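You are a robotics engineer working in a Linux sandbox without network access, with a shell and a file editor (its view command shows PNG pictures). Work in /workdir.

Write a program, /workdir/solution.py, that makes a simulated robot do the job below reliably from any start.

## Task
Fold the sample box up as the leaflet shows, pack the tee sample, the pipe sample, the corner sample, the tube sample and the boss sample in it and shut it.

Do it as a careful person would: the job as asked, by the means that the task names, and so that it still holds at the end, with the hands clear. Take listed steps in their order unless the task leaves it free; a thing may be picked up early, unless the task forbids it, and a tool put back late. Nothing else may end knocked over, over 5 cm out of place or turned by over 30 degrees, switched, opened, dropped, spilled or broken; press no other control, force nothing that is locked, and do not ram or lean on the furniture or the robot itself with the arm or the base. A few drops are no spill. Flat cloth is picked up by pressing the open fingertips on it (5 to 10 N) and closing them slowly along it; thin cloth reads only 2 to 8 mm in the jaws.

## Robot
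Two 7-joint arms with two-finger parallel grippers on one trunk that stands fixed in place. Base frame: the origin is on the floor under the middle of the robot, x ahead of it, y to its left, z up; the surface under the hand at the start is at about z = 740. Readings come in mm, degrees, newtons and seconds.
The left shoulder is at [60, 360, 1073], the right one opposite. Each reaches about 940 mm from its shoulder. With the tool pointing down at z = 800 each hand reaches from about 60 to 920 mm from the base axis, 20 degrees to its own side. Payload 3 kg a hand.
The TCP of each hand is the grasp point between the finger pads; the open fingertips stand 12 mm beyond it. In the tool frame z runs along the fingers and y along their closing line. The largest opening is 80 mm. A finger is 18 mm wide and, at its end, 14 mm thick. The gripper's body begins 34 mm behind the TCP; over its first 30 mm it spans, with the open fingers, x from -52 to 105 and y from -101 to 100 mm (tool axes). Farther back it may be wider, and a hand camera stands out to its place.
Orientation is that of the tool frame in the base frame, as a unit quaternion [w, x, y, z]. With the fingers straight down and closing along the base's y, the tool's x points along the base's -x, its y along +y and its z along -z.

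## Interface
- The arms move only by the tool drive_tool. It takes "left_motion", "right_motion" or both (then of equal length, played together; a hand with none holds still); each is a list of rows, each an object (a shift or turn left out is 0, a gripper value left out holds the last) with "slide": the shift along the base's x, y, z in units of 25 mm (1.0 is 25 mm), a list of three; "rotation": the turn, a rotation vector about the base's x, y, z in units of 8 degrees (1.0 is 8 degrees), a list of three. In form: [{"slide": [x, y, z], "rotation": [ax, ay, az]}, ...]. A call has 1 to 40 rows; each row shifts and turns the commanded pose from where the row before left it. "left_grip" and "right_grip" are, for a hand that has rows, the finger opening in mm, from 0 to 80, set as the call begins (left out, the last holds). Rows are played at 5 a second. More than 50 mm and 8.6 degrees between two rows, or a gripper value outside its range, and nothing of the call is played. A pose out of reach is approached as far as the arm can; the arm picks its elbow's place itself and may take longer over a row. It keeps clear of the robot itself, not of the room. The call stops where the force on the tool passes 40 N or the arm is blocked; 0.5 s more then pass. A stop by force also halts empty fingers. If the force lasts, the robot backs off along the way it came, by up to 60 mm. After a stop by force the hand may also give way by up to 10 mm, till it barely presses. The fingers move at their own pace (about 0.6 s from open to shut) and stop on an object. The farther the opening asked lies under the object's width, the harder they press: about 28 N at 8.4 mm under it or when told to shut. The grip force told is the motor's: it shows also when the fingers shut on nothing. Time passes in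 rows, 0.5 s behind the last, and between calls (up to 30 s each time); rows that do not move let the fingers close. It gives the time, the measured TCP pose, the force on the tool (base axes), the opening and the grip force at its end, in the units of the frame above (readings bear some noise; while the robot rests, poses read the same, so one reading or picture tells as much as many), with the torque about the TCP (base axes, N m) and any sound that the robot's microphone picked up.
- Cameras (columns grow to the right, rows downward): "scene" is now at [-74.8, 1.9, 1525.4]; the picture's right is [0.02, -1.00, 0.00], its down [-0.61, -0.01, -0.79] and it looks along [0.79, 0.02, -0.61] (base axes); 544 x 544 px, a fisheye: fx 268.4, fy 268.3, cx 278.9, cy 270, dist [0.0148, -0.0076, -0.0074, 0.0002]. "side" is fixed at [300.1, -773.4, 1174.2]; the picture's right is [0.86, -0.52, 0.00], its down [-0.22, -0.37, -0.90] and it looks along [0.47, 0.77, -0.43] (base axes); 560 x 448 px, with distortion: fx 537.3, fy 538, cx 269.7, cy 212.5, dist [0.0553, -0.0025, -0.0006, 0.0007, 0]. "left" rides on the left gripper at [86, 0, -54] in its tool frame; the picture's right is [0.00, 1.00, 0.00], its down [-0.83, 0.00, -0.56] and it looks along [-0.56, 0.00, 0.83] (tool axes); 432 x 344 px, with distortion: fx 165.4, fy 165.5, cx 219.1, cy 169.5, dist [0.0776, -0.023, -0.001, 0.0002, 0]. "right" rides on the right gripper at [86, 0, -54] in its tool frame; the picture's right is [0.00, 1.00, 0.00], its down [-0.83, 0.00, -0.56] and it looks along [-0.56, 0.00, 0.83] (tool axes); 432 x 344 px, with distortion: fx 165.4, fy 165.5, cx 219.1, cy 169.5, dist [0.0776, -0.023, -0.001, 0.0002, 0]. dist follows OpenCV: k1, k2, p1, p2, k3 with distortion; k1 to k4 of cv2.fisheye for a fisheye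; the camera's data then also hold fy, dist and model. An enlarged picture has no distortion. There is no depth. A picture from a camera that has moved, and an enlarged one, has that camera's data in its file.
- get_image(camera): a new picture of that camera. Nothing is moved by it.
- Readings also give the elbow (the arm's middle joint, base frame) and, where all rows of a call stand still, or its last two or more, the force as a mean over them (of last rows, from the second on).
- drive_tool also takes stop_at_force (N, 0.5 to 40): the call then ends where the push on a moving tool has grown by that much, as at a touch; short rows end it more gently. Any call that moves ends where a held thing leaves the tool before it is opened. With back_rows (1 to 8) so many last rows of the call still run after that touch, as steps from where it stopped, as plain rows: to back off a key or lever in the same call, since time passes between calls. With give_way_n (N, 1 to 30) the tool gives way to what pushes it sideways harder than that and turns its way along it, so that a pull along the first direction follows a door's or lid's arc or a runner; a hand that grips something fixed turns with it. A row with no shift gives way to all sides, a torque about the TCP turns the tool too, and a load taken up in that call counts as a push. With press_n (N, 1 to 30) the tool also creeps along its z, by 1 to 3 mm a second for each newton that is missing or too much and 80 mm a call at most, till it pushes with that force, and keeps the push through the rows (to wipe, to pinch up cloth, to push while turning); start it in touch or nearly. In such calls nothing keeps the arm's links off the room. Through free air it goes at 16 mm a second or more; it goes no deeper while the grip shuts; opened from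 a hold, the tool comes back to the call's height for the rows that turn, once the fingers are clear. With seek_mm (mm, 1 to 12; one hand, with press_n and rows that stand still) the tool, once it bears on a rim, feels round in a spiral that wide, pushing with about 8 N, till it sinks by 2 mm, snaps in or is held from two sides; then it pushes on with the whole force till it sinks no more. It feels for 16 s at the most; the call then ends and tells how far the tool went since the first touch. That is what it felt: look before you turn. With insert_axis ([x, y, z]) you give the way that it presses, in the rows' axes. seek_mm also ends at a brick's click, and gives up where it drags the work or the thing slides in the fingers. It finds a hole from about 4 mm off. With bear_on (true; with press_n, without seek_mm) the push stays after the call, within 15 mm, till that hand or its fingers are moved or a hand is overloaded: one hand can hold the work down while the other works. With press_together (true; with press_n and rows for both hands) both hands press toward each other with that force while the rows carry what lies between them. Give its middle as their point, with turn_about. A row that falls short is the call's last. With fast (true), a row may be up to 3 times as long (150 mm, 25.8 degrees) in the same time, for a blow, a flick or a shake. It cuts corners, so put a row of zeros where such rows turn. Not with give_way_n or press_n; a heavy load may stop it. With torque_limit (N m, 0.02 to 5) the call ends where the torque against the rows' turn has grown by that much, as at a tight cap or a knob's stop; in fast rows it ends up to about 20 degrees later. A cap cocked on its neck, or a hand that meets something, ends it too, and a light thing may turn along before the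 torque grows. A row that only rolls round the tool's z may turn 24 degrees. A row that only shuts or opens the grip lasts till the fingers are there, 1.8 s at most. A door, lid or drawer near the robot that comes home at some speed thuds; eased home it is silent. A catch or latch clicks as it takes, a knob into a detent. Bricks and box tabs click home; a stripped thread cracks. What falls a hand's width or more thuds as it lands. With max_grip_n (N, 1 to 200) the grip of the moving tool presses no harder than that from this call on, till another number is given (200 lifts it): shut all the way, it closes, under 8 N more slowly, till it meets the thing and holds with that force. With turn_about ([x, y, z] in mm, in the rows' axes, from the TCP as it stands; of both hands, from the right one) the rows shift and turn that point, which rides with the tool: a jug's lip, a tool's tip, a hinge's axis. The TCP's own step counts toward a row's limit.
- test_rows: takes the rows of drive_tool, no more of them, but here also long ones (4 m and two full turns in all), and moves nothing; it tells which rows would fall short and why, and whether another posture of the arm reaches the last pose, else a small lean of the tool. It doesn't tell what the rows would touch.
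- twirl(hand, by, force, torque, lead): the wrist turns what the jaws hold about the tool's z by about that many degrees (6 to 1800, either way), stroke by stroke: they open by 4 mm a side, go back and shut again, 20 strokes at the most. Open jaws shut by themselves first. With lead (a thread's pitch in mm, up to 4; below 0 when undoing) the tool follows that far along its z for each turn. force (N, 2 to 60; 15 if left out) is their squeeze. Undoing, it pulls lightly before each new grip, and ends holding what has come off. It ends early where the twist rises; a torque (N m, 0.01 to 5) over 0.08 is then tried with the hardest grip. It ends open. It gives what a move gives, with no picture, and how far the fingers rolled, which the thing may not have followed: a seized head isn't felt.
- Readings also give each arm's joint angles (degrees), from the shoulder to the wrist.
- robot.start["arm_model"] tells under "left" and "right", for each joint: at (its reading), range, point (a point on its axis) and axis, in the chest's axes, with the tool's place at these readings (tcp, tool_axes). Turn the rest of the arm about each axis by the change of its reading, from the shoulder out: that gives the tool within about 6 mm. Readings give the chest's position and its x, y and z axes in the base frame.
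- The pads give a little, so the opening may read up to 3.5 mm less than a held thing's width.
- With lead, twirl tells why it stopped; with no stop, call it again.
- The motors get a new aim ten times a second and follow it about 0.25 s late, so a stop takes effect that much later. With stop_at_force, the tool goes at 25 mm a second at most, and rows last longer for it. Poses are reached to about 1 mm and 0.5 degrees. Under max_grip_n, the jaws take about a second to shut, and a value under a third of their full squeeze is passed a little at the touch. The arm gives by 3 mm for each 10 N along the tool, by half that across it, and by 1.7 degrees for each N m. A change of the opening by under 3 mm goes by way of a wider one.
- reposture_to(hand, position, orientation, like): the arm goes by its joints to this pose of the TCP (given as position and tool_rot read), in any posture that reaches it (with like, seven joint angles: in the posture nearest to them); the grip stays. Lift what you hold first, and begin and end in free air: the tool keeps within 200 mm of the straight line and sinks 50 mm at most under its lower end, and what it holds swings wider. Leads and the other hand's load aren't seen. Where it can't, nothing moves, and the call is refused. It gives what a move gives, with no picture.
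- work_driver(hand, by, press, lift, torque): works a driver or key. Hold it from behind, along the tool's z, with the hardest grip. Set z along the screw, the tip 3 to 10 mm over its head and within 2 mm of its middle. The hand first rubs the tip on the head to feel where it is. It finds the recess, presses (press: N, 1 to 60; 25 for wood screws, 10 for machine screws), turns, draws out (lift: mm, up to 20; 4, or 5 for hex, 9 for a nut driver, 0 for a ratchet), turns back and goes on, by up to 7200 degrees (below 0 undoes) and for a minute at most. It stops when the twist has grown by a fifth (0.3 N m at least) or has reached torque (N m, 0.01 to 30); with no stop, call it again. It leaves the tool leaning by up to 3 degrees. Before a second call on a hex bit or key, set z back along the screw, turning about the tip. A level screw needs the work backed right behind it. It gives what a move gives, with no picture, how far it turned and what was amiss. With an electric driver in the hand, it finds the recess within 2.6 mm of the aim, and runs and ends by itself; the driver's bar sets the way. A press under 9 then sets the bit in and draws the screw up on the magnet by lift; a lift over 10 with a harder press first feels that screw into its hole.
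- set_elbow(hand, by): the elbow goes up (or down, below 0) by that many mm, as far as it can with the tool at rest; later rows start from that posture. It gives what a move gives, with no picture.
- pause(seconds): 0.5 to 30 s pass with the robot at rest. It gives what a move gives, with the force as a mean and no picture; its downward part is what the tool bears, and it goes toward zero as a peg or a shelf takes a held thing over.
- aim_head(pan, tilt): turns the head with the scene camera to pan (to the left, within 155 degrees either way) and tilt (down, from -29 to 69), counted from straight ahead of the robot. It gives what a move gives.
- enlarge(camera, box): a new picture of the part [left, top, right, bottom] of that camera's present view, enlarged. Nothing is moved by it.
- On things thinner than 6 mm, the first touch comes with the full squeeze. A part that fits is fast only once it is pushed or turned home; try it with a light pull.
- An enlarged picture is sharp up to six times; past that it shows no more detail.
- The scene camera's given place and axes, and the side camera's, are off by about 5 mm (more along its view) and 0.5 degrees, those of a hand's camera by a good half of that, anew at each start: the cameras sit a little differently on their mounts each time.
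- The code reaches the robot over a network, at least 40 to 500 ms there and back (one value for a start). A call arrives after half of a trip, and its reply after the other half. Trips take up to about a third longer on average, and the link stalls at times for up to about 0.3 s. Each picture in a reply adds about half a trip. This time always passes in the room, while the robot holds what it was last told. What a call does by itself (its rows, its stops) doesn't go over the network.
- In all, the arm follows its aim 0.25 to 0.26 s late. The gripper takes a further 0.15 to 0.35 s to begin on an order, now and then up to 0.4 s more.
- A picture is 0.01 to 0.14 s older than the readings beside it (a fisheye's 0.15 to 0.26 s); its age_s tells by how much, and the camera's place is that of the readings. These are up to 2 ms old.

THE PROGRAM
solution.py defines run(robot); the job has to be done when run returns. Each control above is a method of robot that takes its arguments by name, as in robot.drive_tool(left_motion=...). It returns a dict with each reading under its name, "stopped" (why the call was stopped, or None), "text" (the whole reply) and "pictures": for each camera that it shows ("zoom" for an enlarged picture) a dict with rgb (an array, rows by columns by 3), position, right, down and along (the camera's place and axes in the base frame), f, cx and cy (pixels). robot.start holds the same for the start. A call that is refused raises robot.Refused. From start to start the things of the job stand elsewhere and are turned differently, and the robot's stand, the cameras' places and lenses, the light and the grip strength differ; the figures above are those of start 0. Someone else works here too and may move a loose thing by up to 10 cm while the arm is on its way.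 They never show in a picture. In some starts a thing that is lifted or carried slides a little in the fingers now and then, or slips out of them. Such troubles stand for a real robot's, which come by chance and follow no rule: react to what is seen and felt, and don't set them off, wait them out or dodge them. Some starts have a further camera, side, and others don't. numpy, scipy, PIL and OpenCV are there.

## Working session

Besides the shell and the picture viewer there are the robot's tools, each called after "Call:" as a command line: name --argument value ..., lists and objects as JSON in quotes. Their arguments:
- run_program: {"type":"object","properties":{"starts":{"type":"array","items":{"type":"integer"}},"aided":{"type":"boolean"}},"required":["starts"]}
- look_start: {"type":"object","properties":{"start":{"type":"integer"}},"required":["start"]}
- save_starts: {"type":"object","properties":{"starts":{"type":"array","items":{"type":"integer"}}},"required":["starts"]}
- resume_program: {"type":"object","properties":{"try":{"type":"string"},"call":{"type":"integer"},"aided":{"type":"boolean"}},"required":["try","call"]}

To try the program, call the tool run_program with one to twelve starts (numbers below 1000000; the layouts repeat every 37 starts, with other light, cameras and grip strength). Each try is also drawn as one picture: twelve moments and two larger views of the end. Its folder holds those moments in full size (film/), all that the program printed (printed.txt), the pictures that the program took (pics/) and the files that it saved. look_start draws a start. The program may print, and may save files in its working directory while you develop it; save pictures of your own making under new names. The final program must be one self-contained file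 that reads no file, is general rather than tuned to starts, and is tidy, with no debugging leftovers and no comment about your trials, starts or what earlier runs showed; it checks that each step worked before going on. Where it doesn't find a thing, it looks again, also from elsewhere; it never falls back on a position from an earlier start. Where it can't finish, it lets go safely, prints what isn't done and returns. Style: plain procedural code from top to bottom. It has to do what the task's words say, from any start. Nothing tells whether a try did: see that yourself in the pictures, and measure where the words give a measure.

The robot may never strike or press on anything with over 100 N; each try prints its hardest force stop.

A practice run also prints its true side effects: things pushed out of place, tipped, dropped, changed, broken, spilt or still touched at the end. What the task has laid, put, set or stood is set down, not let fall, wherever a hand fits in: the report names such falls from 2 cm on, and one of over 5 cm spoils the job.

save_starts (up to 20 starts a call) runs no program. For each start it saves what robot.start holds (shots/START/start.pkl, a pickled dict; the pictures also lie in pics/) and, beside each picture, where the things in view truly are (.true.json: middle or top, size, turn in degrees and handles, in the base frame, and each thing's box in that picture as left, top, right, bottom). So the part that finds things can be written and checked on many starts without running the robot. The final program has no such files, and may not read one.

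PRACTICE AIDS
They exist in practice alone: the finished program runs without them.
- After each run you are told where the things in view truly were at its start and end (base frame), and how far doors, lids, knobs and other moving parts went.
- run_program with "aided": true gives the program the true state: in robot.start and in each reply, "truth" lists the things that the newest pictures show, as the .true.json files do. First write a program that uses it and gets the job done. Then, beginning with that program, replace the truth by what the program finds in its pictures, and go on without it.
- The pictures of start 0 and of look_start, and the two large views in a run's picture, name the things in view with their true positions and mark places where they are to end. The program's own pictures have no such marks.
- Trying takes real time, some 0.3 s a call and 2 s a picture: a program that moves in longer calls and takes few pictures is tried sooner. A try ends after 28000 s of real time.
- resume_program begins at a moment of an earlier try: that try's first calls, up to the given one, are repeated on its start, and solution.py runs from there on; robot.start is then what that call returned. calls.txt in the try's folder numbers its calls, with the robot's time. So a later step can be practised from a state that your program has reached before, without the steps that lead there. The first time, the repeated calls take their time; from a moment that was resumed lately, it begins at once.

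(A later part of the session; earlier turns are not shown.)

```bash
cd /workdir && cat src/60_fold.py && cat src/90_main.py
```

```text
# ---------------------------------------------------------------- folding

def pushing(angle, length, depth, lean, half=9.0, lead=1.5):
    """Where fingertips stand (outward and up from a crease) to hold a panel at an angle.

    They lean outward, reach depth past the panel's edge and are 2 * half thick; lead is their give.
    """
    along, behind = np.array([cos(angle), sin(angle)]), np.array([sin(angle), -cos(angle)])
    shaft, face = np.array([sin(lean), cos(lean)]), np.array([-cos(lean), sin(lean)])
    if angle + lean < 90:
        return length * along + 1.5 * behind - depth * shaft - (half - lead) * face
    corner = (length - depth + np.interp(angle + lean, [165, 195], [0, 14])) * along + (1.5 - lead) * behind
    return corner - half * face + behind * max(0, 2 * half * (behind @ face))


def fold_over(hand, crease, way, length, heading, last, aside=0.0, holder=None, dwell=25, slide=0.0):
    """Folds a panel that points the given way to its last angle, far enough for the card's spring.

    With a holder still to press, the panel hangs over the bench's edge; else it is lifted a little already.
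    Fingers that slide toward the crease at the end press the card down rather than drag it along.
    """
    out, across = turn((1, 0), way), turn((0, 1), way)
    first, depth = (0, 22) if holder else (20, 7)

    def pose(u, z, lean):
        return at(*(crease + u * out), 1.5 + z, heading, *(lean * out + aside * across))

    def holding(angle, lead=1.5, back=0.0):
        lean = np.interp(angle, [70, 140], [18, 32])
        reach = np.interp(angle, ([0, 30] if holder else [30, 60]) + [125, 150], [depth, 11, 11, 11 + slide])
        u, z = pushing(angle, length, reach, lean, lead=lead)
        return pose(u + back, z, lean)

    go(hand, above(holding(first, 0, 10), 45), holding(first, 0, 10), grip=0, hold=1)
    if holder:
        bear(holder, 26)
    go(hand, holding(first, 0), *[holding(angle) for angle in range(first + 4, 91, 5)], mm=8)
    go(hand, *[holding(angle) for angle in [*range(95, last, 5), last]], mm=14, hold=dwell)
    go(hand, *[holding(angle, 0) for angle in range(last, 89, -10)], holding(80, 0, 10), pose(40, 80, 12), mm=15)


def lift_edge(name, crease, way, length, heading, aside, last):
    """Lifts a panel off the bench with the back of the right fingers, while the left hand holds the card."""
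    out, across = turn((1, 0), way), turn((0, 1), way)
    low = 7 * abs(sin(aside))

    def pose(u, z):
        return at(*(crease + (u + 12.5) * out), z + low, heading, *(aside * across))

    if S.folds[name] > 25:
        bear('left', 26)
        return
    go('right', pose(length + 7, 100), pose(length + 4, 3.5), grip=0, hold=1)
    for _ in range(3):
        go('right', pose(length + 4, 3.5), hold=8, press_n=4, may_stop=True)
        if not S.reply['stopped']:
            break
    z = measured('right')[2] - BENCH - low
    S.aim['right'] = pose(length + 4, z)
    bear('left', 26)
    go('right', pose(length - 4, z), mm=1, hold=1, press_n=4)
    S.aim['right'] = pose(length - 4, -2)
    bite = 4 + np.clip((10 - turn(force('right'), -S.frame[2]) @ out) / 2.2, 0, 4)
    arc = [pose(length * cos(a) + 1.5 * sin(a) - np.interp(a, [16, 44], [bite, 3]), length * sin(a) - 1)
           for a in (6, 13, 20, 26, 32, 38, 44, 50, 55) if a <= last]
    go('right', pose(length - bite, -2), pose(length - bite, -2), *arc, mm=10)
    go('right', pose(length + 6, 45), pose(length + 8, 70), hold=1)
    S.aim['right'] = measured('right')


def drag_to_edge():
    """Draws the flat blank toward the robot till its near side hangs over the bench's edge."""
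    for _ in range(6):
        yaw = wrap(S.box[2], 0, 180)
        dx = S.edge + 111 * cos(yaw) - 14 * abs(sin(yaw)) - S.box[0]
        if dx > -7:
            return
        dy = np.clip(-200 - S.box[1], 0, -dx)
        hover('right', 0, -10, 180 - S.box[2], 0, 0)
        bear('right', 12)
        start = S.aim['right']
        go('right', start + [1.08 * dx, 1.08 * dy, 0, 0, 0, 0], mm=4, press_n=12, may_stop=True)
        S.box = S.box + [*(S.aim['right'] - start)[:2] * 0.9, 0]
        rise('right', 60)
        locate()
    raise Trouble('the blank does not slide')


def carry_box(hand, grasp, goal, lift):
    start, path = S.box, []
    for share in np.linspace(0, 1, 12)[1:]:
        S.frame = start + (goal - start) * share
        path.append(at(*grasp) + [0, 0, lift * (share < 1), 0, 0, 0])
    try:
        go(hand, *path, mm=15, deg=4, hold=2)
    finally:
        yaw = measured(hand)[3] - grasp[3]
        S.box = S.frame = np.array([*(measured(hand)[:2] - turn(grasp[:2], yaw)), wrap(yaw)])
    release(hand, 30)
    rise(hand)


def settle(y):
    """Puts the box square to the bench's edge, at this y, holding it by a standing wall."""
    for _ in range(5):
        swing = wrap(-S.box[2], 60)
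        goal = np.array([S.edge + 100, y, S.box[2] + swing])
        if np.all(np.abs(goal - S.box) < [7, 15, 3]):
            return
        if abs(swing) > 115:
            goal = np.array([np.clip(500, S.edge + 110, S.edge + 145), y, S.box[2] + swing / 2])
        if S.folds.get('inner', 0) > 80 and np.hypot(*(at(0, 78, 0, 0)[:2] - SHOULDER['left'])) < 750:
            park('right')
            grasp = (0, 78.5, 22, 180)
            travel('left', at(*grasp), grip=30)
            pinch('left', at(*grasp), 6, 13)
            carry_box('left', grasp, goal, 1)
        else:
            sign = -1 if S.folds.get('near side', 0) > 60 else 1
            midway = (S.box[2] + goal[2]) / 2
            grasp = (sign * 93.5, -55, 32, wrap(90 + midway, 245, 180) - midway)
            travel('right', at(*grasp), grip=50, mm=30)
            pinch('right', at(*grasp), 1.2, 5)
            carry_box('right', grasp, goal, 8 if abs(swing) > 60 else 1)
        locate()
    raise Trouble('the box does not come to its place')


def hook_side():
    """Folds up the side that hangs over the bench's edge."""
    S.frame = np.array([*S.box[:2], wrap(S.box[2], 0, 180)])
    hover('right', 38, -25, min(360, 380 - S.frame[2]), 9, -12)
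    travel('left', at(-160, 120, 120, 180, -12, 8))
    fold_over('left', np.array([-91.5, 5]), 180, 51.5, 180, 154, -8, holder='right', slide=14)


def first_side():
    drag_to_edge()
    hook_side()


def second_side():
    settle(FOLD_Y)
    if S.folds['near side'] < SIDE_UP:
        hook_side()
        return
    travel('right', at(170, -60, 120, 270))
    hover('left', -38, 30, 180, -9, 12)
    lift_edge('far side', np.array([91.5, 10]), 0, 51.5, 270, -14, 55)
    fold_over('right', np.array([91.5, -5]), 0, 51.5, 180, 151, -8, slide=14)


def twist_ear(hand, name):
    """Pinches an ear and turns it in, past square, so that it springs back to square."""
    side, end = (1 if 'far' in name else -1), (1 if 'front' in name else -1)

    def pose(angle):
        way = 90 * end + side * end * angle
        return at(*(np.array([92 * side, 78.2 * end]) + turn((49, 0), way)), 34,
                  way if end > 0 else way + 270 + 90 * side)

    first = max(0, int(S.folds.get(name, 0)))
    travel(hand, pose(first), grip=50, mm=30)
    pinch(hand, pose(first), 1.2, 5)
    go(hand, *[pose(angle) for angle in [*range(first + 5, 155, 5), 155]], hold=25)
    if width(hand) < 1.2:
        raise Trouble('the ear slipped')
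    go(hand, *[pose(angle) for angle in [*range(145, 92, -10), 92]])
    release(hand, 30)
    S.folds[name] = 90
    rise(hand)


def ears(end):
    settle(FOLD_Y)
    worker, holder = ('right', 'left') if end == 'back' else ('left', 'right')
    if end == 'back':
        hover(holder, 0, 170, 90, 0, 8)
    else:
        hover(holder, 0, -180, 270, 0, -15)
    bear(holder, 20)
    for name in (f'far {end} ear', f'near {end} ear'):
        if S.folds.get(name, 0) < 60:
            twist_ear(worker, name)
    rise(holder, 120)


def tipping(tilt, down=0.0):
    """Where the right hand holds the far side with the tray tipped back about its back crease."""
    y, z = turn((30, 33), tilt)
    return at(92, y - 81.5, z - down, 270, 0, -24 - tilt)


def raise_front():
    """The right hand tips the tray, so that a left finger gets under the front wall's end and raises it."""
    def raising(angle, tilt=0.0, lead=1.5, x=50.0):
        y, z = turn((163, 1.5), tilt)
        u, up = pushing(angle, 110, 14, 20, 12.5, lead)
        return at(x, y - 81.5 + u, z + up, 180, 0, 20)

    go('right', tipping(10), mm=4, deg=2, hold=1)
    travel('left', raising(10, 10, -18), grip=0, hold=1)
    go('left', *[raising(angle, 10, 3) for angle in (10, 13, 16, 20, 25, 30)], mm=5)
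    tilts = (8, 6, 4, 2, 0, 0)
    move({'left': [raising(45 - 1.5 * tilt, tilt, 3) for tilt in tilts],
          'right': [tipping(tilt) for tilt in tilts[:-1]] + [tipping(0, 4)]}, mm=8)
    go('left', *[raising(a, x=np.interp(a, [50, 80], [50, 0])) for a in range(50, 91, 5)], mm=10, hold=15)
    S.folds['front'] = 50
    go('left', *[raising(angle, 0, 0, 0) for angle in range(80, 44, -10)], raising(45, 0, -15, 0), mm=15, hold=1)


def folding_down(angle, half):
    """Where the open left hand has the inner wall folded down by an angle; half is half its opening."""
    r = np.interp(angle, [0, 25, 60], [20, 23, 43])
    return at(-8, 75 - r * cos(angle) - 1.5 * sin(angle) + half, 53.5 - r * sin(angle), 180)


def roll_over(half=26.0):
    """One finger of the open left hand takes the inner wall over; the other comes to stand outside the front."""
    def standing(angle, lead=1.5):
        u, z = pushing(angle, 107, 12, 8, 12.5 + half, lead)
        return at(-8, 81.5 + u, 1.5 + z, 180, 0, 8)

    def levelling(angle):
        lean, rim = np.interp(angle, [130, 180], [8, 0]), (angle + 90) / 2
        u, z = pushing(angle, 49.2, np.interp(angle, [100, 140], [12, 23]), lean, 6.25)
        return at(-8, 81.5 + 6.7 * cos(rim) + u + (half + 6.25) * cos(lean),
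                  52.6 + 6.7 * sin(rim) + z - (half + 6.25) * sin(lean), 180, 0, lean)

    go('left', standing(45, -15) + [0, 10, 0, 0, 0, 0], mm=15)
    go('left', standing(45, -15), grip=2 * half, hold=3)
    go('left', *[standing(angle) for angle in range(45, 91, 5)], mm=12)
    go('left', *[levelling(angle) for angle in range(95, 176, 5)], mm=10)
    S.folds.update(rim=38, inner=70)
    go('left', *[folding_down(angle, half) for angle in range(5, 61, 5)], mm=5, hold=1)


def roll_again(half=16.5):
    """Takes a rolled wall that has sprung open between the fingers again."""
    y, z = turn((-half, 0), -40) + [81, 34]
    travel('left', at(-8, y + 46, z, 180, 0, 40), grip=2 * half, mm=20)
    go('left', at(-8, y, z, 180, 0, 40), *[folding_down(angle, half) for angle in (45, 52, 60)], mm=5, deg=4, hold=1)


def seat_tabs():
    """Squeezes the rolled wall flat and presses it down with the palm till the tabs click into their slots."""
    S.clicks = 0
    for _ in range(6):
        go('left', at(-8, 78, 19, 180), at(-8, 78, 24, 180), grip=0, mm=1.5, hold=2, may_stop=True, max_grip_n=200)
        for z in (3, -4):
            if width('left') < 12 and S.clicks < 2:
                go('left', at(-8, 78, z, 180), mm=2, hold=3, may_stop=True, max_grip_n=10)
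        squeezed = width('left')
        go('left', at(-8, 78, 16, 180), grip=squeezed + 14, mm=4, hold=3, max_grip_n=200)
        if squeezed < 12 and S.clicks:
            S.folds.update(front=90, rim=79, inner=100)
            return
    raise Trouble('the tabs did not click in')


def front_wall():
    """Raises the front wall and rolls its inner part over the ears, with the right hand holding the tray."""
    settle(FOLD_Y)
    travel('right', tipping(0) + [3, 0, 0, 0, 0, 0], grip=50, mm=30)
    pinch('right', tipping(0), 1.2, 5)
    if 'inner' in S.folds:
        go('right', tipping(0, 4), mm=2)
        roll_again()
    else:
        raise_front()
        roll_over()
    seat_tabs()
    rise('left')
    release('right', 30)
    go('right', at(92, -70, 100, 270, 0, -24))


def holding_front(tilt=0.0):
    """Where the left hand holds the front wall with the tray tipped forward about it."""
    y, z = turn((-4.5, 22), -tilt)
    return at(0, 83 + y, z, 180, 0, tilt)


def hold_front():
    travel('left', holding_front(), grip=30)
    pinch('left', holding_front(), 6, 13)


def raise_back():
    """The left hand tips the tray, so that a right finger gets under the flap's end and raises the back wall."""
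    def raising(angle, tilt=0.0, lead=1.5):
        y, z = turn((-164.5, 1.5), -tilt)
        u, up = pushing(angle, 246, np.interp(angle, [20, 60], [26, 16]), 32, lead=lead)
        return at(0, 83 + y - u, z + up, 270, 0, -32)

    go('left', *[holding_front(tilt) for tilt in (5, 10, 15)], mm=4, deg=2.5, hold=2)
    go('right', raising(11, 15, -20), hold=1)
    go('right', raising(11, 15, 0), raising(15, 15), raising(20, 15), mm=8, hold=1)
    tilts = (12, 9, 6, 3, 0)
    move({'left': [holding_front(tilt) for tilt in tilts],
          'right': [raising(40 - tilt * 4 / 3, tilt) for tilt in tilts]}, mm=12, hold=1)
    go('right', *[raising(angle) for angle in range(43, 104, 5)], mm=22, hold=8)
    pics, upright = [picture('right')], {**S.folds, 'back': 90, 'lid': 14}
    S.back_raised = mismatch(pics, S.box, upright) < mismatch(pics, S.box, S.folds)
    go('right', *[raising(angle, 0, 0) for angle in range(95, 29, -5)], raising(30, 0, -25), mm=22, hold=1)


def back_wall():
    """Folds the back wall up. It springs back, and the lid is laid on the bench for its wings to be folded."""
    settle(PACK_Y)
    travel('right', at(0, -380, 130, 270, 0, -32), 165, grip=0)
    hold_front()
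    if S.folds['back'] < LID_DOWN:
        raise_back()
    travel('right', at(0, -231, 200, 270), 200)
    go('right', at(0, -231, 20, 270), at(0, -270, 10, 270), mm=15)
    go('left', holding_front(6), holding_front(12), mm=4, deg=2.5, hold=15)
    go('left', holding_front(6), holding_front(), mm=4, deg=2.5)
    rise('right', mm=15)
    release('left', 30)
    rise('left')


def crease_flap():
    """Creases the lid's flap only lightly: its spring is what keeps the lid shut."""
    settle(PACK_Y)
    travel('right', at(0, -345, 110, 180))
    hover('left', 0, -172, 90, 0, 5)
    lift_edge('flap', np.array([0, -285.6]), 270, 42.9, 180, 14, 44)
    fold_over('right', np.array([0, -285.6]), 270, 42.9, 270, 100, dwell=10)


def crease_far_wing():
    settle(PACK_Y)
    travel('right', at(170, -260, 120, 270))
    hover('left', -38, -205, 180, -12, 0)
    lift_edge('far wing', np.array([86.8, -210]), 0, 43.2, 270, -14, 55)
    fold_over('right', np.array([86.8, -215]), 0, 43.2, 180, 166)


def crease_near_wing():
    settle(PACK_Y)
    hover('right', 30, -205, 360, 12, 0)
    travel('left', at(-160, -100, 120, 180, -12, 0))
    fold_over('left', np.array([-86.8, -205]), 180, 43.2, 180, 162, holder='right')


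def shut_lid():
    """Raises the back wall, lowers the lid with its wings inside and tucks the flap in."""
    def lifting(angle):
        y, z = turn((150, 22), angle)
        return at(86.8, -81.5 - y, 1.5 + z, 270, 0, angle - 10)

    def raising(angle, lead=2.0):
        lean = np.interp(angle, [20, 90], [25, 30])
        u, z = pushing(angle, 205.5, depth, lean, 12.5, lead)
        return at(0, -81.5 - u, 1.5 + z, 180, 0, -lean)

    def lowering(angle, r, opening=80.0):
        corner = turn((r, 1.5), 90 - angle) + [-81.5, 52.6]
        return at(0, *(corner - turn((opening / 2 + 12.5 * (angle < 60), 0), 30)), 180, 0, -30)

    def tucking(angle, flap, r, back=0.0):
        corner = turn((153, 0), 90 - angle) + turn((r, 1.5 + back), 90 - angle - flap) + [-81.5, 52.6]
        return at(0, *(corner + turn((9, 0), -30)), 90, 0, 30)

    flat = S.folds['back'] < 30
    depth, first = (16, 10) if flat else (34, 30)
    if flat:
        settle(PACK_Y)
        wing = lifting(max(0, S.folds['back']))
        travel('right', above(wing, 110), grip=44)
        hold_front()
        go('right', wing, mm=20)
        pinch('right', wing, 1.2, 5)
        S.folds['lid'] = 0
        go('right', *[lifting(angle) for angle in range(10, 51, 5)], mm=15, hold=10)
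        go('right', *[lifting(angle) for angle in range(45, 19, -5)], mm=15)
        release('right', 44)
        rise('right', 170)
    behind = raising(first, -8) + [*turn((0, -50), S.frame[2]), 0, 0, 0, 0]
    travel('right', behind, 160 if flat else 250, grip=0, hold=1)
    S.folds.update(back=50, lid=30)
    go('right', raising(first, -8), *[raising(angle) for angle in range(first, 91, 5)], mm=15)
    release('left', 30)
    travel('left', at(0, 260, 130, 90, 0, 30), 80)
    go('right', *[lowering(angle, 154 - depth, 0) for angle in range(5, 41, 5)], mm=20)

    # The right hand opens: one finger presses the lid, the other backs the back wall.
    go('right', lowering(40, 154 - depth), grip=80, mm=20)
    go('right', *[lowering(*place) for place in ((45, 120), (50, 100), (55, 85), (59, 80), (62, 68), (68, 68))],
       mm=10, hold=1)
    go('left', tucking(68, 45, 30, 25), grip=0)
    go('left', *[tucking(68, flap, 30) for flap in (45, 60, 70, 80, 90, 100, 108)], mm=4, hold=1)
    stages = ((70, 108, 30), (73, 108, 27), (77, 107, 22), (80, 107, 14))
    move({'left': [tucking(*stage) for stage in stages], 'right': [lowering(stage[0], 68) for stage in stages]},
         mm=3, hold=1)
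    go('left', tucking(*stages[-1], 20), at(0, 260, 130, 90, 0, 30), mm=20)
    go('right', *[lowering(angle, 68) for angle in (85, 90.5)], mm=2, hold=10)
    go('right', S.aim['right'] + [0, -4, 12, 0, 0, 0], mm=3)
    rise('right', 200)



# ---------------------------------------------------------------- the job

def until(done, act, what, tries=4):
    """Acts till a look shows the step done; after a mishap the hands let go and it looks again."""
    S.mishaps = 0
    for attempt in range(tries + 1):
        try:
            if done():
                return
            if attempt < tries:
                act()
        except (Trouble, S.robot.Refused) as mishap:
            print(f'{what}: {mishap}')
            S.mishaps += 1
            let_go()
    raise Trouble(what)


def folded(least, *names):
    """Whether a new look shows these panels folded that far."""
    locate(*names)
    return min(S.folds[name] for name in names) >= least


def one_side_up():
    folded(0, 'near side', 'far side')
    return max(S.folds['near side'], S.folds['far side']) >= SIDE_UP


def front_locked():
    locate()
    return S.folds.get('inner', 0) > 80


def lid_shut():
    """Whether the head sees the lid lying level on the box, with the flap inside."""
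    if 'lid' not in S.folds:
        return False
    scene = overview()
    pic = close_up('scene', scene, in_base(S.box, [(x, y, z) for x in (-150, 150) for y in (-340, 160)
                                                   for z in (0, 200)]))
    shut = {**S.folds, 'back': 90, 'lid': 90, 'flap': 90}
    guesses = [shut] + [{**S.folds, 'back': back, 'lid': lid} for back in range(0, 81, 10) for lid in range(0, 81, 10)]
    folds = min(guesses, key=lambda folds: mismatch([pic], S.box, folds))
    pose, folds, _, share = fit([pic], S.box, folds, ('back', 'lid'))
    S.folds.update(back=folds['back'], lid=folds['lid'])
    return share > 0.5 and folds['back'] > 80 and folds['back'] + folds['lid'] > 173


def run(robot):
    S.robot, S.reply = robot, robot.start
    S.aim = {'left': [0, 0, 0, 110], 'right': [0, 0, 0, 240]}
    S.aim = {hand: measured(hand) for hand in S.aim}
    S.mount = {camera: np.zeros(6) for camera in ('scene', 'left', 'right')}
    S.box = np.array([600.0, 0, 0])  # only sets the perspective in which the blank is searched for
    S.folds, S.clicks, S.surveyed, S.back_raised = {}, 0, False, False
    S.carrier, S.carried, S.packing, S.packed = None, None, None, []
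    S.reply = robot.aim_head(pan=0, tilt=48)
    try:
        until(lambda: S.surveyed, survey, 'finding the blank')
        until(room_made, move_aside, 'making room', 14)
        until(one_side_up, first_side, 'folding the first side up', 6)
        until(lambda: folded(SIDE_UP, 'near side', 'far side'), second_side, 'folding the second side up', 6)
        until(lambda: folded(60, 'near back ear', 'far back ear'), lambda: ears('back'), 'turning the back ears in')
        until(lambda: folded(60, 'near front ear', 'far front ear'), lambda: ears('front'), 'turning the front ears in')
        until(front_locked, front_wall, 'locking the front wall', 6)
        until(lambda: not folded(LID_DOWN, 'back') and S.back_raised, back_wall, 'folding the back wall up')
        until(lambda: folded(42, 'flap'), crease_flap, 'creasing the flap', 6)
        until(lambda: folded(WING_UP, 'far wing'), crease_far_wing, 'creasing the far wing', 6)
        until(lambda: folded(WING_UP, 'near wing'), crease_near_wing, 'creasing the near wing')
        until(all_packed, pack_sample, 'packing the samples', 14)
        until(lid_shut, shut_lid, 'shutting the lid')
        print('The box is folded, packed and shut.')
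    except Trouble as step:
        let_go()
        print(f'Not done: {step}, and the steps after it.')
```

```bash
cd /workdir && cat src/10_model.py src/20_vision.py src/50_look.py
```

```text
"""Fold the sample box up, pack the five samples in it and shut it.

Box frame: origin on the bench under the middle of the box's base, y toward the front wall, z up.
The box is worked with its y along the robot's y, so that its -x side is the near one.
A hand pose is [x, y, z of the fingertips, heading of the tool's x, lean toward x, lean toward y].
"""
from types import SimpleNamespace

import cv2
import numpy as np
from scipy.ndimage import binary_fill_holes, gaussian_filter1d, map_coordinates
from scipy.spatial.transform import Rotation

BENCH = 740.0
CARD = 3.0
SIDE = {'left': 1, 'right': -1}
SHOULDER = {hand: np.array([60.0, 360.0 * sign]) for hand, sign in SIDE.items()}
REACH, STRETCH = 765.0, 885.0  # from a shoulder, with the fingers straight down and leaning
FOLD_Y, PACK_Y = -110.0, 20.0  # where the box stands while it is folded, and while it is packed and shut
SIDE_UP, WING_UP, LID_DOWN = 80, 85, 8  # degrees at which these must come to rest
# kind: (opening for it, least and most that the jaws then read, the fingers' place in the box, the room they need)
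SAMPLES = {
    'tube': (52, 25, 34, (-32, -30), (32, 24)),
    'pipe': (62, 36, 45, (30, -30), (38, 22)),
    'boss': (40, 13, 21, (-5, 30), (21, 21)),
    'tee': (30, 2, 8, (-52, 30), (20, 23)),
    'corner': (30, 2, 8, (50, 30), (17, 23)),
}
S = SimpleNamespace()  # what is known of the robot and the scene


class Trouble(Exception):
    """A step did not go as planned."""


def sin(a):
    return np.sin(np.radians(a))


def cos(a):
    return np.cos(np.radians(a))


def turn(v, a):
    return np.array([cos(a) * v[0] - sin(a) * v[1], sin(a) * v[0] + cos(a) * v[1]])


def wrap(a, middle=0.0, period=360.0):
    return middle + (a - middle + period / 2) % period - period / 2


# ---------------------------------------------------------------- the blank

def both_halves(half):
    return half + [(-x, y) for x, y in half[::-1]]


# name: (the panel it hangs on, a point of its crease, the way it points when flat, its outline)
PANELS = {
    'base': (None, (0, 0), (0, 1), both_halves([(91.5, 81.5), (91.5, -81.5)])),
    'front': ('base', (0, 81.5), (0, 1), both_halves([(93, 81.5), (93, 132.6)])),
    'rim': ('front', (0, 132.6), (0, 1), both_halves([(89, 132.6), (89, 139.3)])),
    'inner': ('rim', (0, 139.3), (0, 1), both_halves([(89, 139.3), (86, 188.5), (67, 188.5), (66, 191.5),
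                                                      (35, 191.5), (34, 188.5)])),
    'back': ('base', (0, -81.5), (0, -1), both_halves([(91.5, -81.5), (91.5, -132.6)])),
    'lid': ('back', (0, -132.6), (0, -1), both_halves([(86.8, -132.6), (86.8, -285.6)])),
    'flap': ('lid', (0, -285.6), (0, -1), both_halves([(82, -285.6), (70, -328.5)])),
}
for sign, name in ((-1, 'near'), (1, 'far')):
    for part, parent, crease, way, outline in (
            ('side', 'base', (91.5, 0), (1, 0), [(91.5, -78.2), (143, -78.2), (143, 78.2), (91.5, 78.2)]),
            ('front ear', name + ' side', (0, 78.2), (0, 1),
             [(94.5, 78.2), (141, 78.2), (141, 117), (131, 138.5), (94.5, 138.5)]),
            ('back ear', name + ' side', (0, -78.2), (0, -1),
             [(94.5, -78.2), (141, -78.2), (141, -117), (131, -137), (94.5, -137)]),
            ('wing', 'lid', (86.8, 0), (1, 0), [(86.8, -139), (95, -140.5), (104, -146), (113, -156), (130, -186),
                                                (130, -263), (86.8, -278)])):
        PANELS[f'{name} {part}'] = (parent, (sign * crease[0], crease[1]), (sign * way[0], way[1]),
                                    [(sign * x, y) for x, y in outline])


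def edge_points(outline):
    corners = np.array(outline, float)
    runs = [np.linspace(a, b, int(np.linalg.norm(b - a) / 4) + 1, endpoint=False)
            for a, b in zip(corners, np.roll(corners, -1, axis=0))]
    ring = np.concatenate(runs)
    return np.array([np.column_stack([ring, np.full(len(ring), z)]) for z in (0, CARD)])


RINGS = {name: edge_points(panel[3]) for name, panel in PANELS.items()}


def shape(pose, folds):
    """For each panel, points round both of its faces, in the base frame."""
    frames = {None: (Rotation.from_euler('z', pose[2], degrees=True).as_matrix(), np.array([*pose[:2], BENCH]))}
    for name, (parent, crease, way, _) in PANELS.items():
        axes, origin = frames[parent]
        pivot = np.array([*crease, CARD / 2])
        fold = Rotation.from_rotvec(np.array([way[1], -way[0], 0]) * folds.get(name, 0), degrees=True).as_matrix()
        frames[name] = axes @ fold, origin + axes @ (pivot - fold @ pivot)
    return [RINGS[name] @ frames[name][0].T + frames[name][1] for name in PANELS]


# ---------------------------------------------------------------- seeing the box

def project(pic, points):
    """Where base-frame points lie in a picture."""
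    d = np.asarray(points, float) - pic['position']
    x, y, z = d @ pic['right'], d @ pic['down'], d @ pic['along']
    k = pic.get('dist', np.zeros(5))
    if pic.get('model') == 'fisheye':
        r = np.maximum(np.hypot(x, y), 1e-9)
        t = np.arctan2(r, z)
        gain = t * np.polyval([*k[3::-1], 1], t * t) / r
        u, v = x * gain, y * gain
    else:
        x, y = x / np.maximum(z, 5), y / np.maximum(z, 5)
        r2 = np.minimum(x * x + y * y, 3)
        gain = np.polyval([k[4], k[1], k[0], 1], r2)
        u = x * gain + 2 * k[2] * x * y + k[3] * (r2 + 2 * x * x)
        v = y * gain + 2 * k[3] * x * y + k[2] * (r2 + 2 * y * y)
    return np.stack([pic['f'] * u + pic['cx'], pic.get('fy', pic['f']) * v + pic['cy']], axis=-1)


def remounted(pic, error):
    """The picture with its camera shifted (mm) and turned (degrees) in the camera's own axes."""
    axes = np.column_stack([pic['right'], pic['down'], pic['along']])
    turned = axes @ Rotation.from_rotvec(error[3:], degrees=True).as_matrix()
    return dict(pic, position=pic['position'] + axes @ error[:3],
                right=turned[:, 0], down=turned[:, 1], along=turned[:, 2])


def sample_at(image, uv):
    return map_coordinates(image, [uv[..., 1], uv[..., 0]], order=1, cval=0)


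def with_colours(pic):
    """Adds 'warm' (red less blue), and 'card', 'bench' and 'other' as 0 or 1, to a picture."""
    r, g, b = cv2.GaussianBlur(pic['rgb'].astype(np.float32), (0, 0), 0.7).transpose(2, 0, 1)
    total = r + g + b + 10
    warmth, green, blue = (r - b) / total, (g - r) / total, (b - g) / total
    bench, limit = (green > 0.05) & (blue < 0.12), 0.09
    if bench.any():  # the bench tells the camera's colour cast
        limit = np.median(warmth[bench]) + 0.22
        bench = (green > np.median(green[bench]) - 0.042) & (blue < np.median(blue[bench]) + 0.055)
    card, bench = (warmth > limit).astype(np.float32), bench.astype(np.float32)
    return dict(pic, warm=r - b, card=card, bench=bench, other=(1 - card) * (1 - bench))


def fill(size, rings):
    """The outline of plates, each given as the picture points round its two faces."""
    mask = np.zeros(size, np.uint8)
    for ring in rings:
        cv2.fillConvexPoly(mask, cv2.convexHull(np.round(ring.reshape(-1, 2) * 8).astype(np.int32)), 1, shift=3)
    return mask.astype(np.float32)


def silhouette(pic, pose, folds):
    return fill(pic['card'].shape, [project(pic, ring) for ring in shape(pose, folds)])


def find_edges(pic, pose, folds, span):
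    """For the model's points on its silhouette: their numbers, normals and where the card ends near them."""
    rings = [project(pic, ring) for ring in shape(pose, folds)]
    mask = fill(pic['card'].shape, rings)
    uv = np.concatenate([ring.reshape(-1, 2) for ring in rings])
    along = np.concatenate([(np.roll(ring, -1, 1) - np.roll(ring, 1, 1)).reshape(-1, 2) for ring in rings])
    normal = along[:, ::-1] * [1, -1] / np.maximum(np.linalg.norm(along, axis=1), 1e-6)[:, None]
    normal *= np.sign(sample_at(mask, uv - 3 * normal) - sample_at(mask, uv + 3 * normal))[:, None]
    in_view = np.all((uv > 6) & (uv < np.array(mask.shape[::-1]) - 7), axis=1)
    outer = (sample_at(mask, uv + 1.6 * normal) < 0.3) & (sample_at(mask, uv + 4 * normal) < 0.1)
    which = np.flatnonzero(in_view & outer & (sample_at(mask, uv - 2.5 * normal) > 0.9))
    uv, normal = uv[which], normal[which]
    steps = np.arange(-span - 2, span + 2.1, 0.25)
    line = uv[:, None] + steps[:, None] * normal[:, None]
    drop = -gaussian_filter1d(sample_at(pic['warm'], line), 2, order=1, axis=1)[:, 8:-8]
    card = sample_at(pic['card'], line)
    drop *= (card[:, :-16] > 0.5) & (card[:, 16:] < 0.5)
    best = steps[8:-8][drop.argmax(axis=1)]
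    seen = drop.max(axis=1) > 1.5
    return which[seen], normal[seen], (uv + best[:, None] * normal)[seen], len(which)


def fit(pics, pose, folds, loose=(), calibrate=False):
    """Fits the box's pose, the loose folds and, if asked, the camera's mount to the card's edges.

    Gives the pose, the folds, the mount's error and the share of the silhouette that agrees.
    """
    def unpack(p):
        return p[:3], {**folds, **dict(zip(loose, p[9:]))}, p[3:9]

    def offsets(p, edges):
        pose, folds, error = unpack(p)
        points = np.concatenate([ring.reshape(-1, 3) for ring in shape(pose, folds)])
        return np.concatenate([((project(remounted(pic, error), points[which]) - at) * normal).sum(axis=1)
                               for pic, (which, normal, at, _) in zip(pics, edges)])

    start = np.array([*pose, *np.zeros(6), *[folds.get(name, 0) for name in loose]], float)
    doubt = np.array([30, 30, 10, *[3 * calibrate + 1e-4] * 3, *[0.3 * calibrate + 1e-4] * 3, *[3] * len(loose)])
    p = start.copy()
    for span in (14, 10, 7, 4, 3, 2, 2):
        pose, now, error = unpack(p)
        edges = [find_edges(remounted(pic, error), pose, now, span) for pic in pics]
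        miss = offsets(p, edges)
        slope = np.column_stack([(offsets(p + step, edges) - miss) / 0.01 for step in np.eye(len(p)) * 0.01])
        change = np.zeros(len(p))
        for _ in range(5):
            weight = 0.5 / (1 + ((miss + slope @ change) / (span / 3)) ** 2) ** 2
            change = -np.linalg.solve(slope.T * weight @ slope + np.diag(doubt ** -2),
                                      slope.T @ (weight * miss) + (p - start) / doubt ** 2)
        p += change
    return *unpack(p), np.sum(np.abs(offsets(p, edges)) < 1.2) / max(1, sum(edge[3] for edge in edges))


def mismatch(pics, pose, folds, doubt=0.5):
    """The share of the silhouette by which model and pictures differ; what may hide the card counts by doubt."""
    around = in_base(pose, [(x, y, 0) for x in np.linspace(-180, 180, 9) for y in np.linspace(-350, 220, 9)])
    wrong, area = 0, 1
    for pic in pics:
        mask = silhouette(pic, pose, folds)
        near = fill(mask.shape, [project(pic, around)])
        wrong += (mask * (pic['bench'] + doubt * pic['other']) + (1 - mask) * near * pic['card']).sum()
        area += mask.sum()
    return wrong / area


def in_base(pose, points):
    x, y, z = np.array(points, float).T
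    return np.column_stack([turn((x, y), pose[2]).T + pose[:2], z + BENCH])


def from_above(pic, image, xs, ys, height=0.0):
    """An image as seen on a level grid; rows run along x."""
    x, y = np.meshgrid(xs, ys, indexing='ij')
    uv = project(pic, np.stack([x, y, np.full_like(x, BENCH + height)], axis=-1)).astype(np.float32)
    return cv2.remap(image, uv[..., 0], uv[..., 1], cv2.INTER_LINEAR)


def search_box(pic, folds, guess, yaws):
    """The pose at which the box's silhouette best covers card in a picture of the whole bench, or None."""
    xs, ys = np.arange(0, 1300, 4.0), np.arange(-900, 700, 4.0)
    evidence = from_above(pic, pic['card'] - pic['bench'], xs, ys)
    best = (0.5, None)
    for yaw in yaws:
        rings = []
        for ring in shape([*guess, yaw], folds):
            ray = ring - pic['position']
            shadow = pic['position'] + ray * (BENCH - pic['position'][2]) / ray[..., 2:]
            rings.append((shadow[..., 1::-1] - guess[::-1]) / 4 + 90)
        mask = fill((181, 181), rings)
        score = cv2.matchTemplate(evidence, 2 * mask - cv2.dilate(mask, np.ones((11, 11))), cv2.TM_CCORR)
        i, j = np.unravel_index(score.argmax(), score.shape)
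        if score[i, j] / mask.sum() > best[0]:
            best = score[i, j] / mask.sum(), np.array([xs[i + 90], ys[j + 90], wrap(yaw)])
    return best[1]


def bench_edge(pic, xs, ys):
    """The x at which the bench begins, between the given y."""
    bench, card = (from_above(pic, pic[key], xs, ys) > 0.5 for key in ('bench', 'card'))
    begins = (np.cumsum(2 * bench - 1, axis=0) + 1e-3 * np.arange(len(xs))[:, None]).argmin(axis=0)
    plain = (begins > 2) & (begins < len(xs) - 8)
    plain &= ~np.array([card[max(0, k - 6):k + 3, j].any() for j, k in enumerate(begins)])
    return xs[begins[plain]] + (xs[1] - xs[0]) / 2


# ---------------------------------------------------------------- looking

def picture(camera):
    return with_colours(remounted(S.robot.get_image(camera=camera)['pictures'][camera], S.mount[camera]))


def close_up(camera, whole, points):
    """An enlarged picture of the part of a camera's view that holds these points."""
    uv = np.clip(project(whole, points), 0, whole['rgb'].shape[1::-1])
    reply = S.robot.enlarge(camera=camera, box=[int(v) for v in (*uv.min(axis=0), *uv.max(axis=0))])
    return with_colours(remounted(reply['pictures']['zoom'], S.mount[camera]))


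def overview():
    """The bench as the head sees it, with the hands out of the way."""
    side = np.array([390, 550, BENCH + 260, 90, 0, 0.0])
    move({'left': way_to('left', side, 78), 'right': way_to('right', side * [1, -1, 1, 3, 1, 1], 78)})
    for hand in S.aim:
        untwist(hand)
    return picture('scene')


def look_from(point, heading=270.0, height=165.0):
    travel('right', np.array([*point, BENCH + height, heading, 0, 0]), hold=1)
    return picture('right')


def search(scene, yaws):
    """Searches the bench for the box in the head's picture and, failing that, from the raised right hand."""
    pose = search_box(scene, S.folds, S.box[:2], yaws)
    if pose is None:
        pose = search_box(look_from((520, -150), 180, 300), S.folds, S.box[:2], yaws)
    if pose is None:
        raise Trouble('the box is not to be seen')
    return pose


def survey():
    """Finds the blank and the bench's edge, and where the right hand's camera sits on its mount."""
    scene = overview()
    seen_from_head = pose = fit([scene], search(scene, np.arange(0, 360, 4)), S.folds)[0]
    edges = bench_edge(scene, np.arange(200, 700, 4.0), np.arange(-450, 250, 10.0))
    if len(edges) < 10:
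        raise Trouble('the edge of the bench is not to be seen')
    S.edge = np.median(edges)
    middle = pose[:2] + turn((0, -65), pose[2])
    pics = [look_from(middle + turn((aside, 0), heading), heading, height)
            for heading, aside, height in ((270, 90, 165), (270, -70, 165), (190, 20, 130), (125, 40, 165))]
    pose, _, error, share = fit(pics, pose, S.folds, calibrate=True)
    if share < 0.5:
        raise Trouble('the blank is not seen well')
    S.mount['right'] = S.mount['right'] + error
    head_error = np.array([*(seen_from_head - pose)[:2], 0])
    S.mount['scene'][:3] -= [head_error @ scene[axis] for axis in ('right', 'down', 'along')]
    S.box = S.frame = pose
    pic = look_from((S.edge + 70, pose[1] - 30))
    edges = bench_edge(pic, S.edge + np.arange(-40, 40, 1.0), pose[1] + np.arange(-170, 330, 4.0))
    S.edge = np.median(edges) if len(edges) > 10 else S.edge - head_error[0] + 12
    S.surveyed = True


def locate(*loose):
    """Measures the box's pose and the loose folds from several places with the right hand's camera."""
    places = (-210, 0, 140) if 'far front ear' in loose else (-210, 0)  # the front ears show best from close by
    for attempt in range(3):
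        behind = turn((0, -101), wrap(S.box[2], 0, 180)) + [0, 86]  # puts the camera over the box's middle line
        points = [S.box[:2] + turn((0, y), S.box[2]) + behind for y in places]
        points = sorted(np.clip(points, [400, -520], [760, 300]), key=lambda point: point[1])
        if S.aim['left'][1] < points[-1][1] + 275:
            if S.aim['right'][1] > S.aim['left'][1] - 260:
                park('right', min(S.box[1], S.aim['left'][1]) - 330)
            park('left', points[-1][1] + 345)
        pics = [look_from(point, height=165 + 25 * attempt) for point in points]
        pose, folds = S.box, dict(S.folds)
        for _ in range(2):
            for name in loose:
                angles = (-10, 0, 20, 40, 90) if name.endswith('ear') else range(0, 111, 10)
                folds[name] = min(angles, key=lambda angle: mismatch(pics, pose, {**folds, name: angle}))
            springy = [name for name in folds
                       if name == 'back' or folds[name] and name.endswith(('side', 'wing', 'flap'))]
            pose, folds, _, share = fit(pics, pose, folds, springy)
        if share > 0.5 and mismatch(pics, pose, folds, 0) < 0.04:
            S.box, S.frame, S.folds = pose, pose, folds
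            return pics[1]
        S.box = search(overview(), S.box[2] + np.arange(-120, 121, 4))
    raise Trouble('the box does not look as it should')
```

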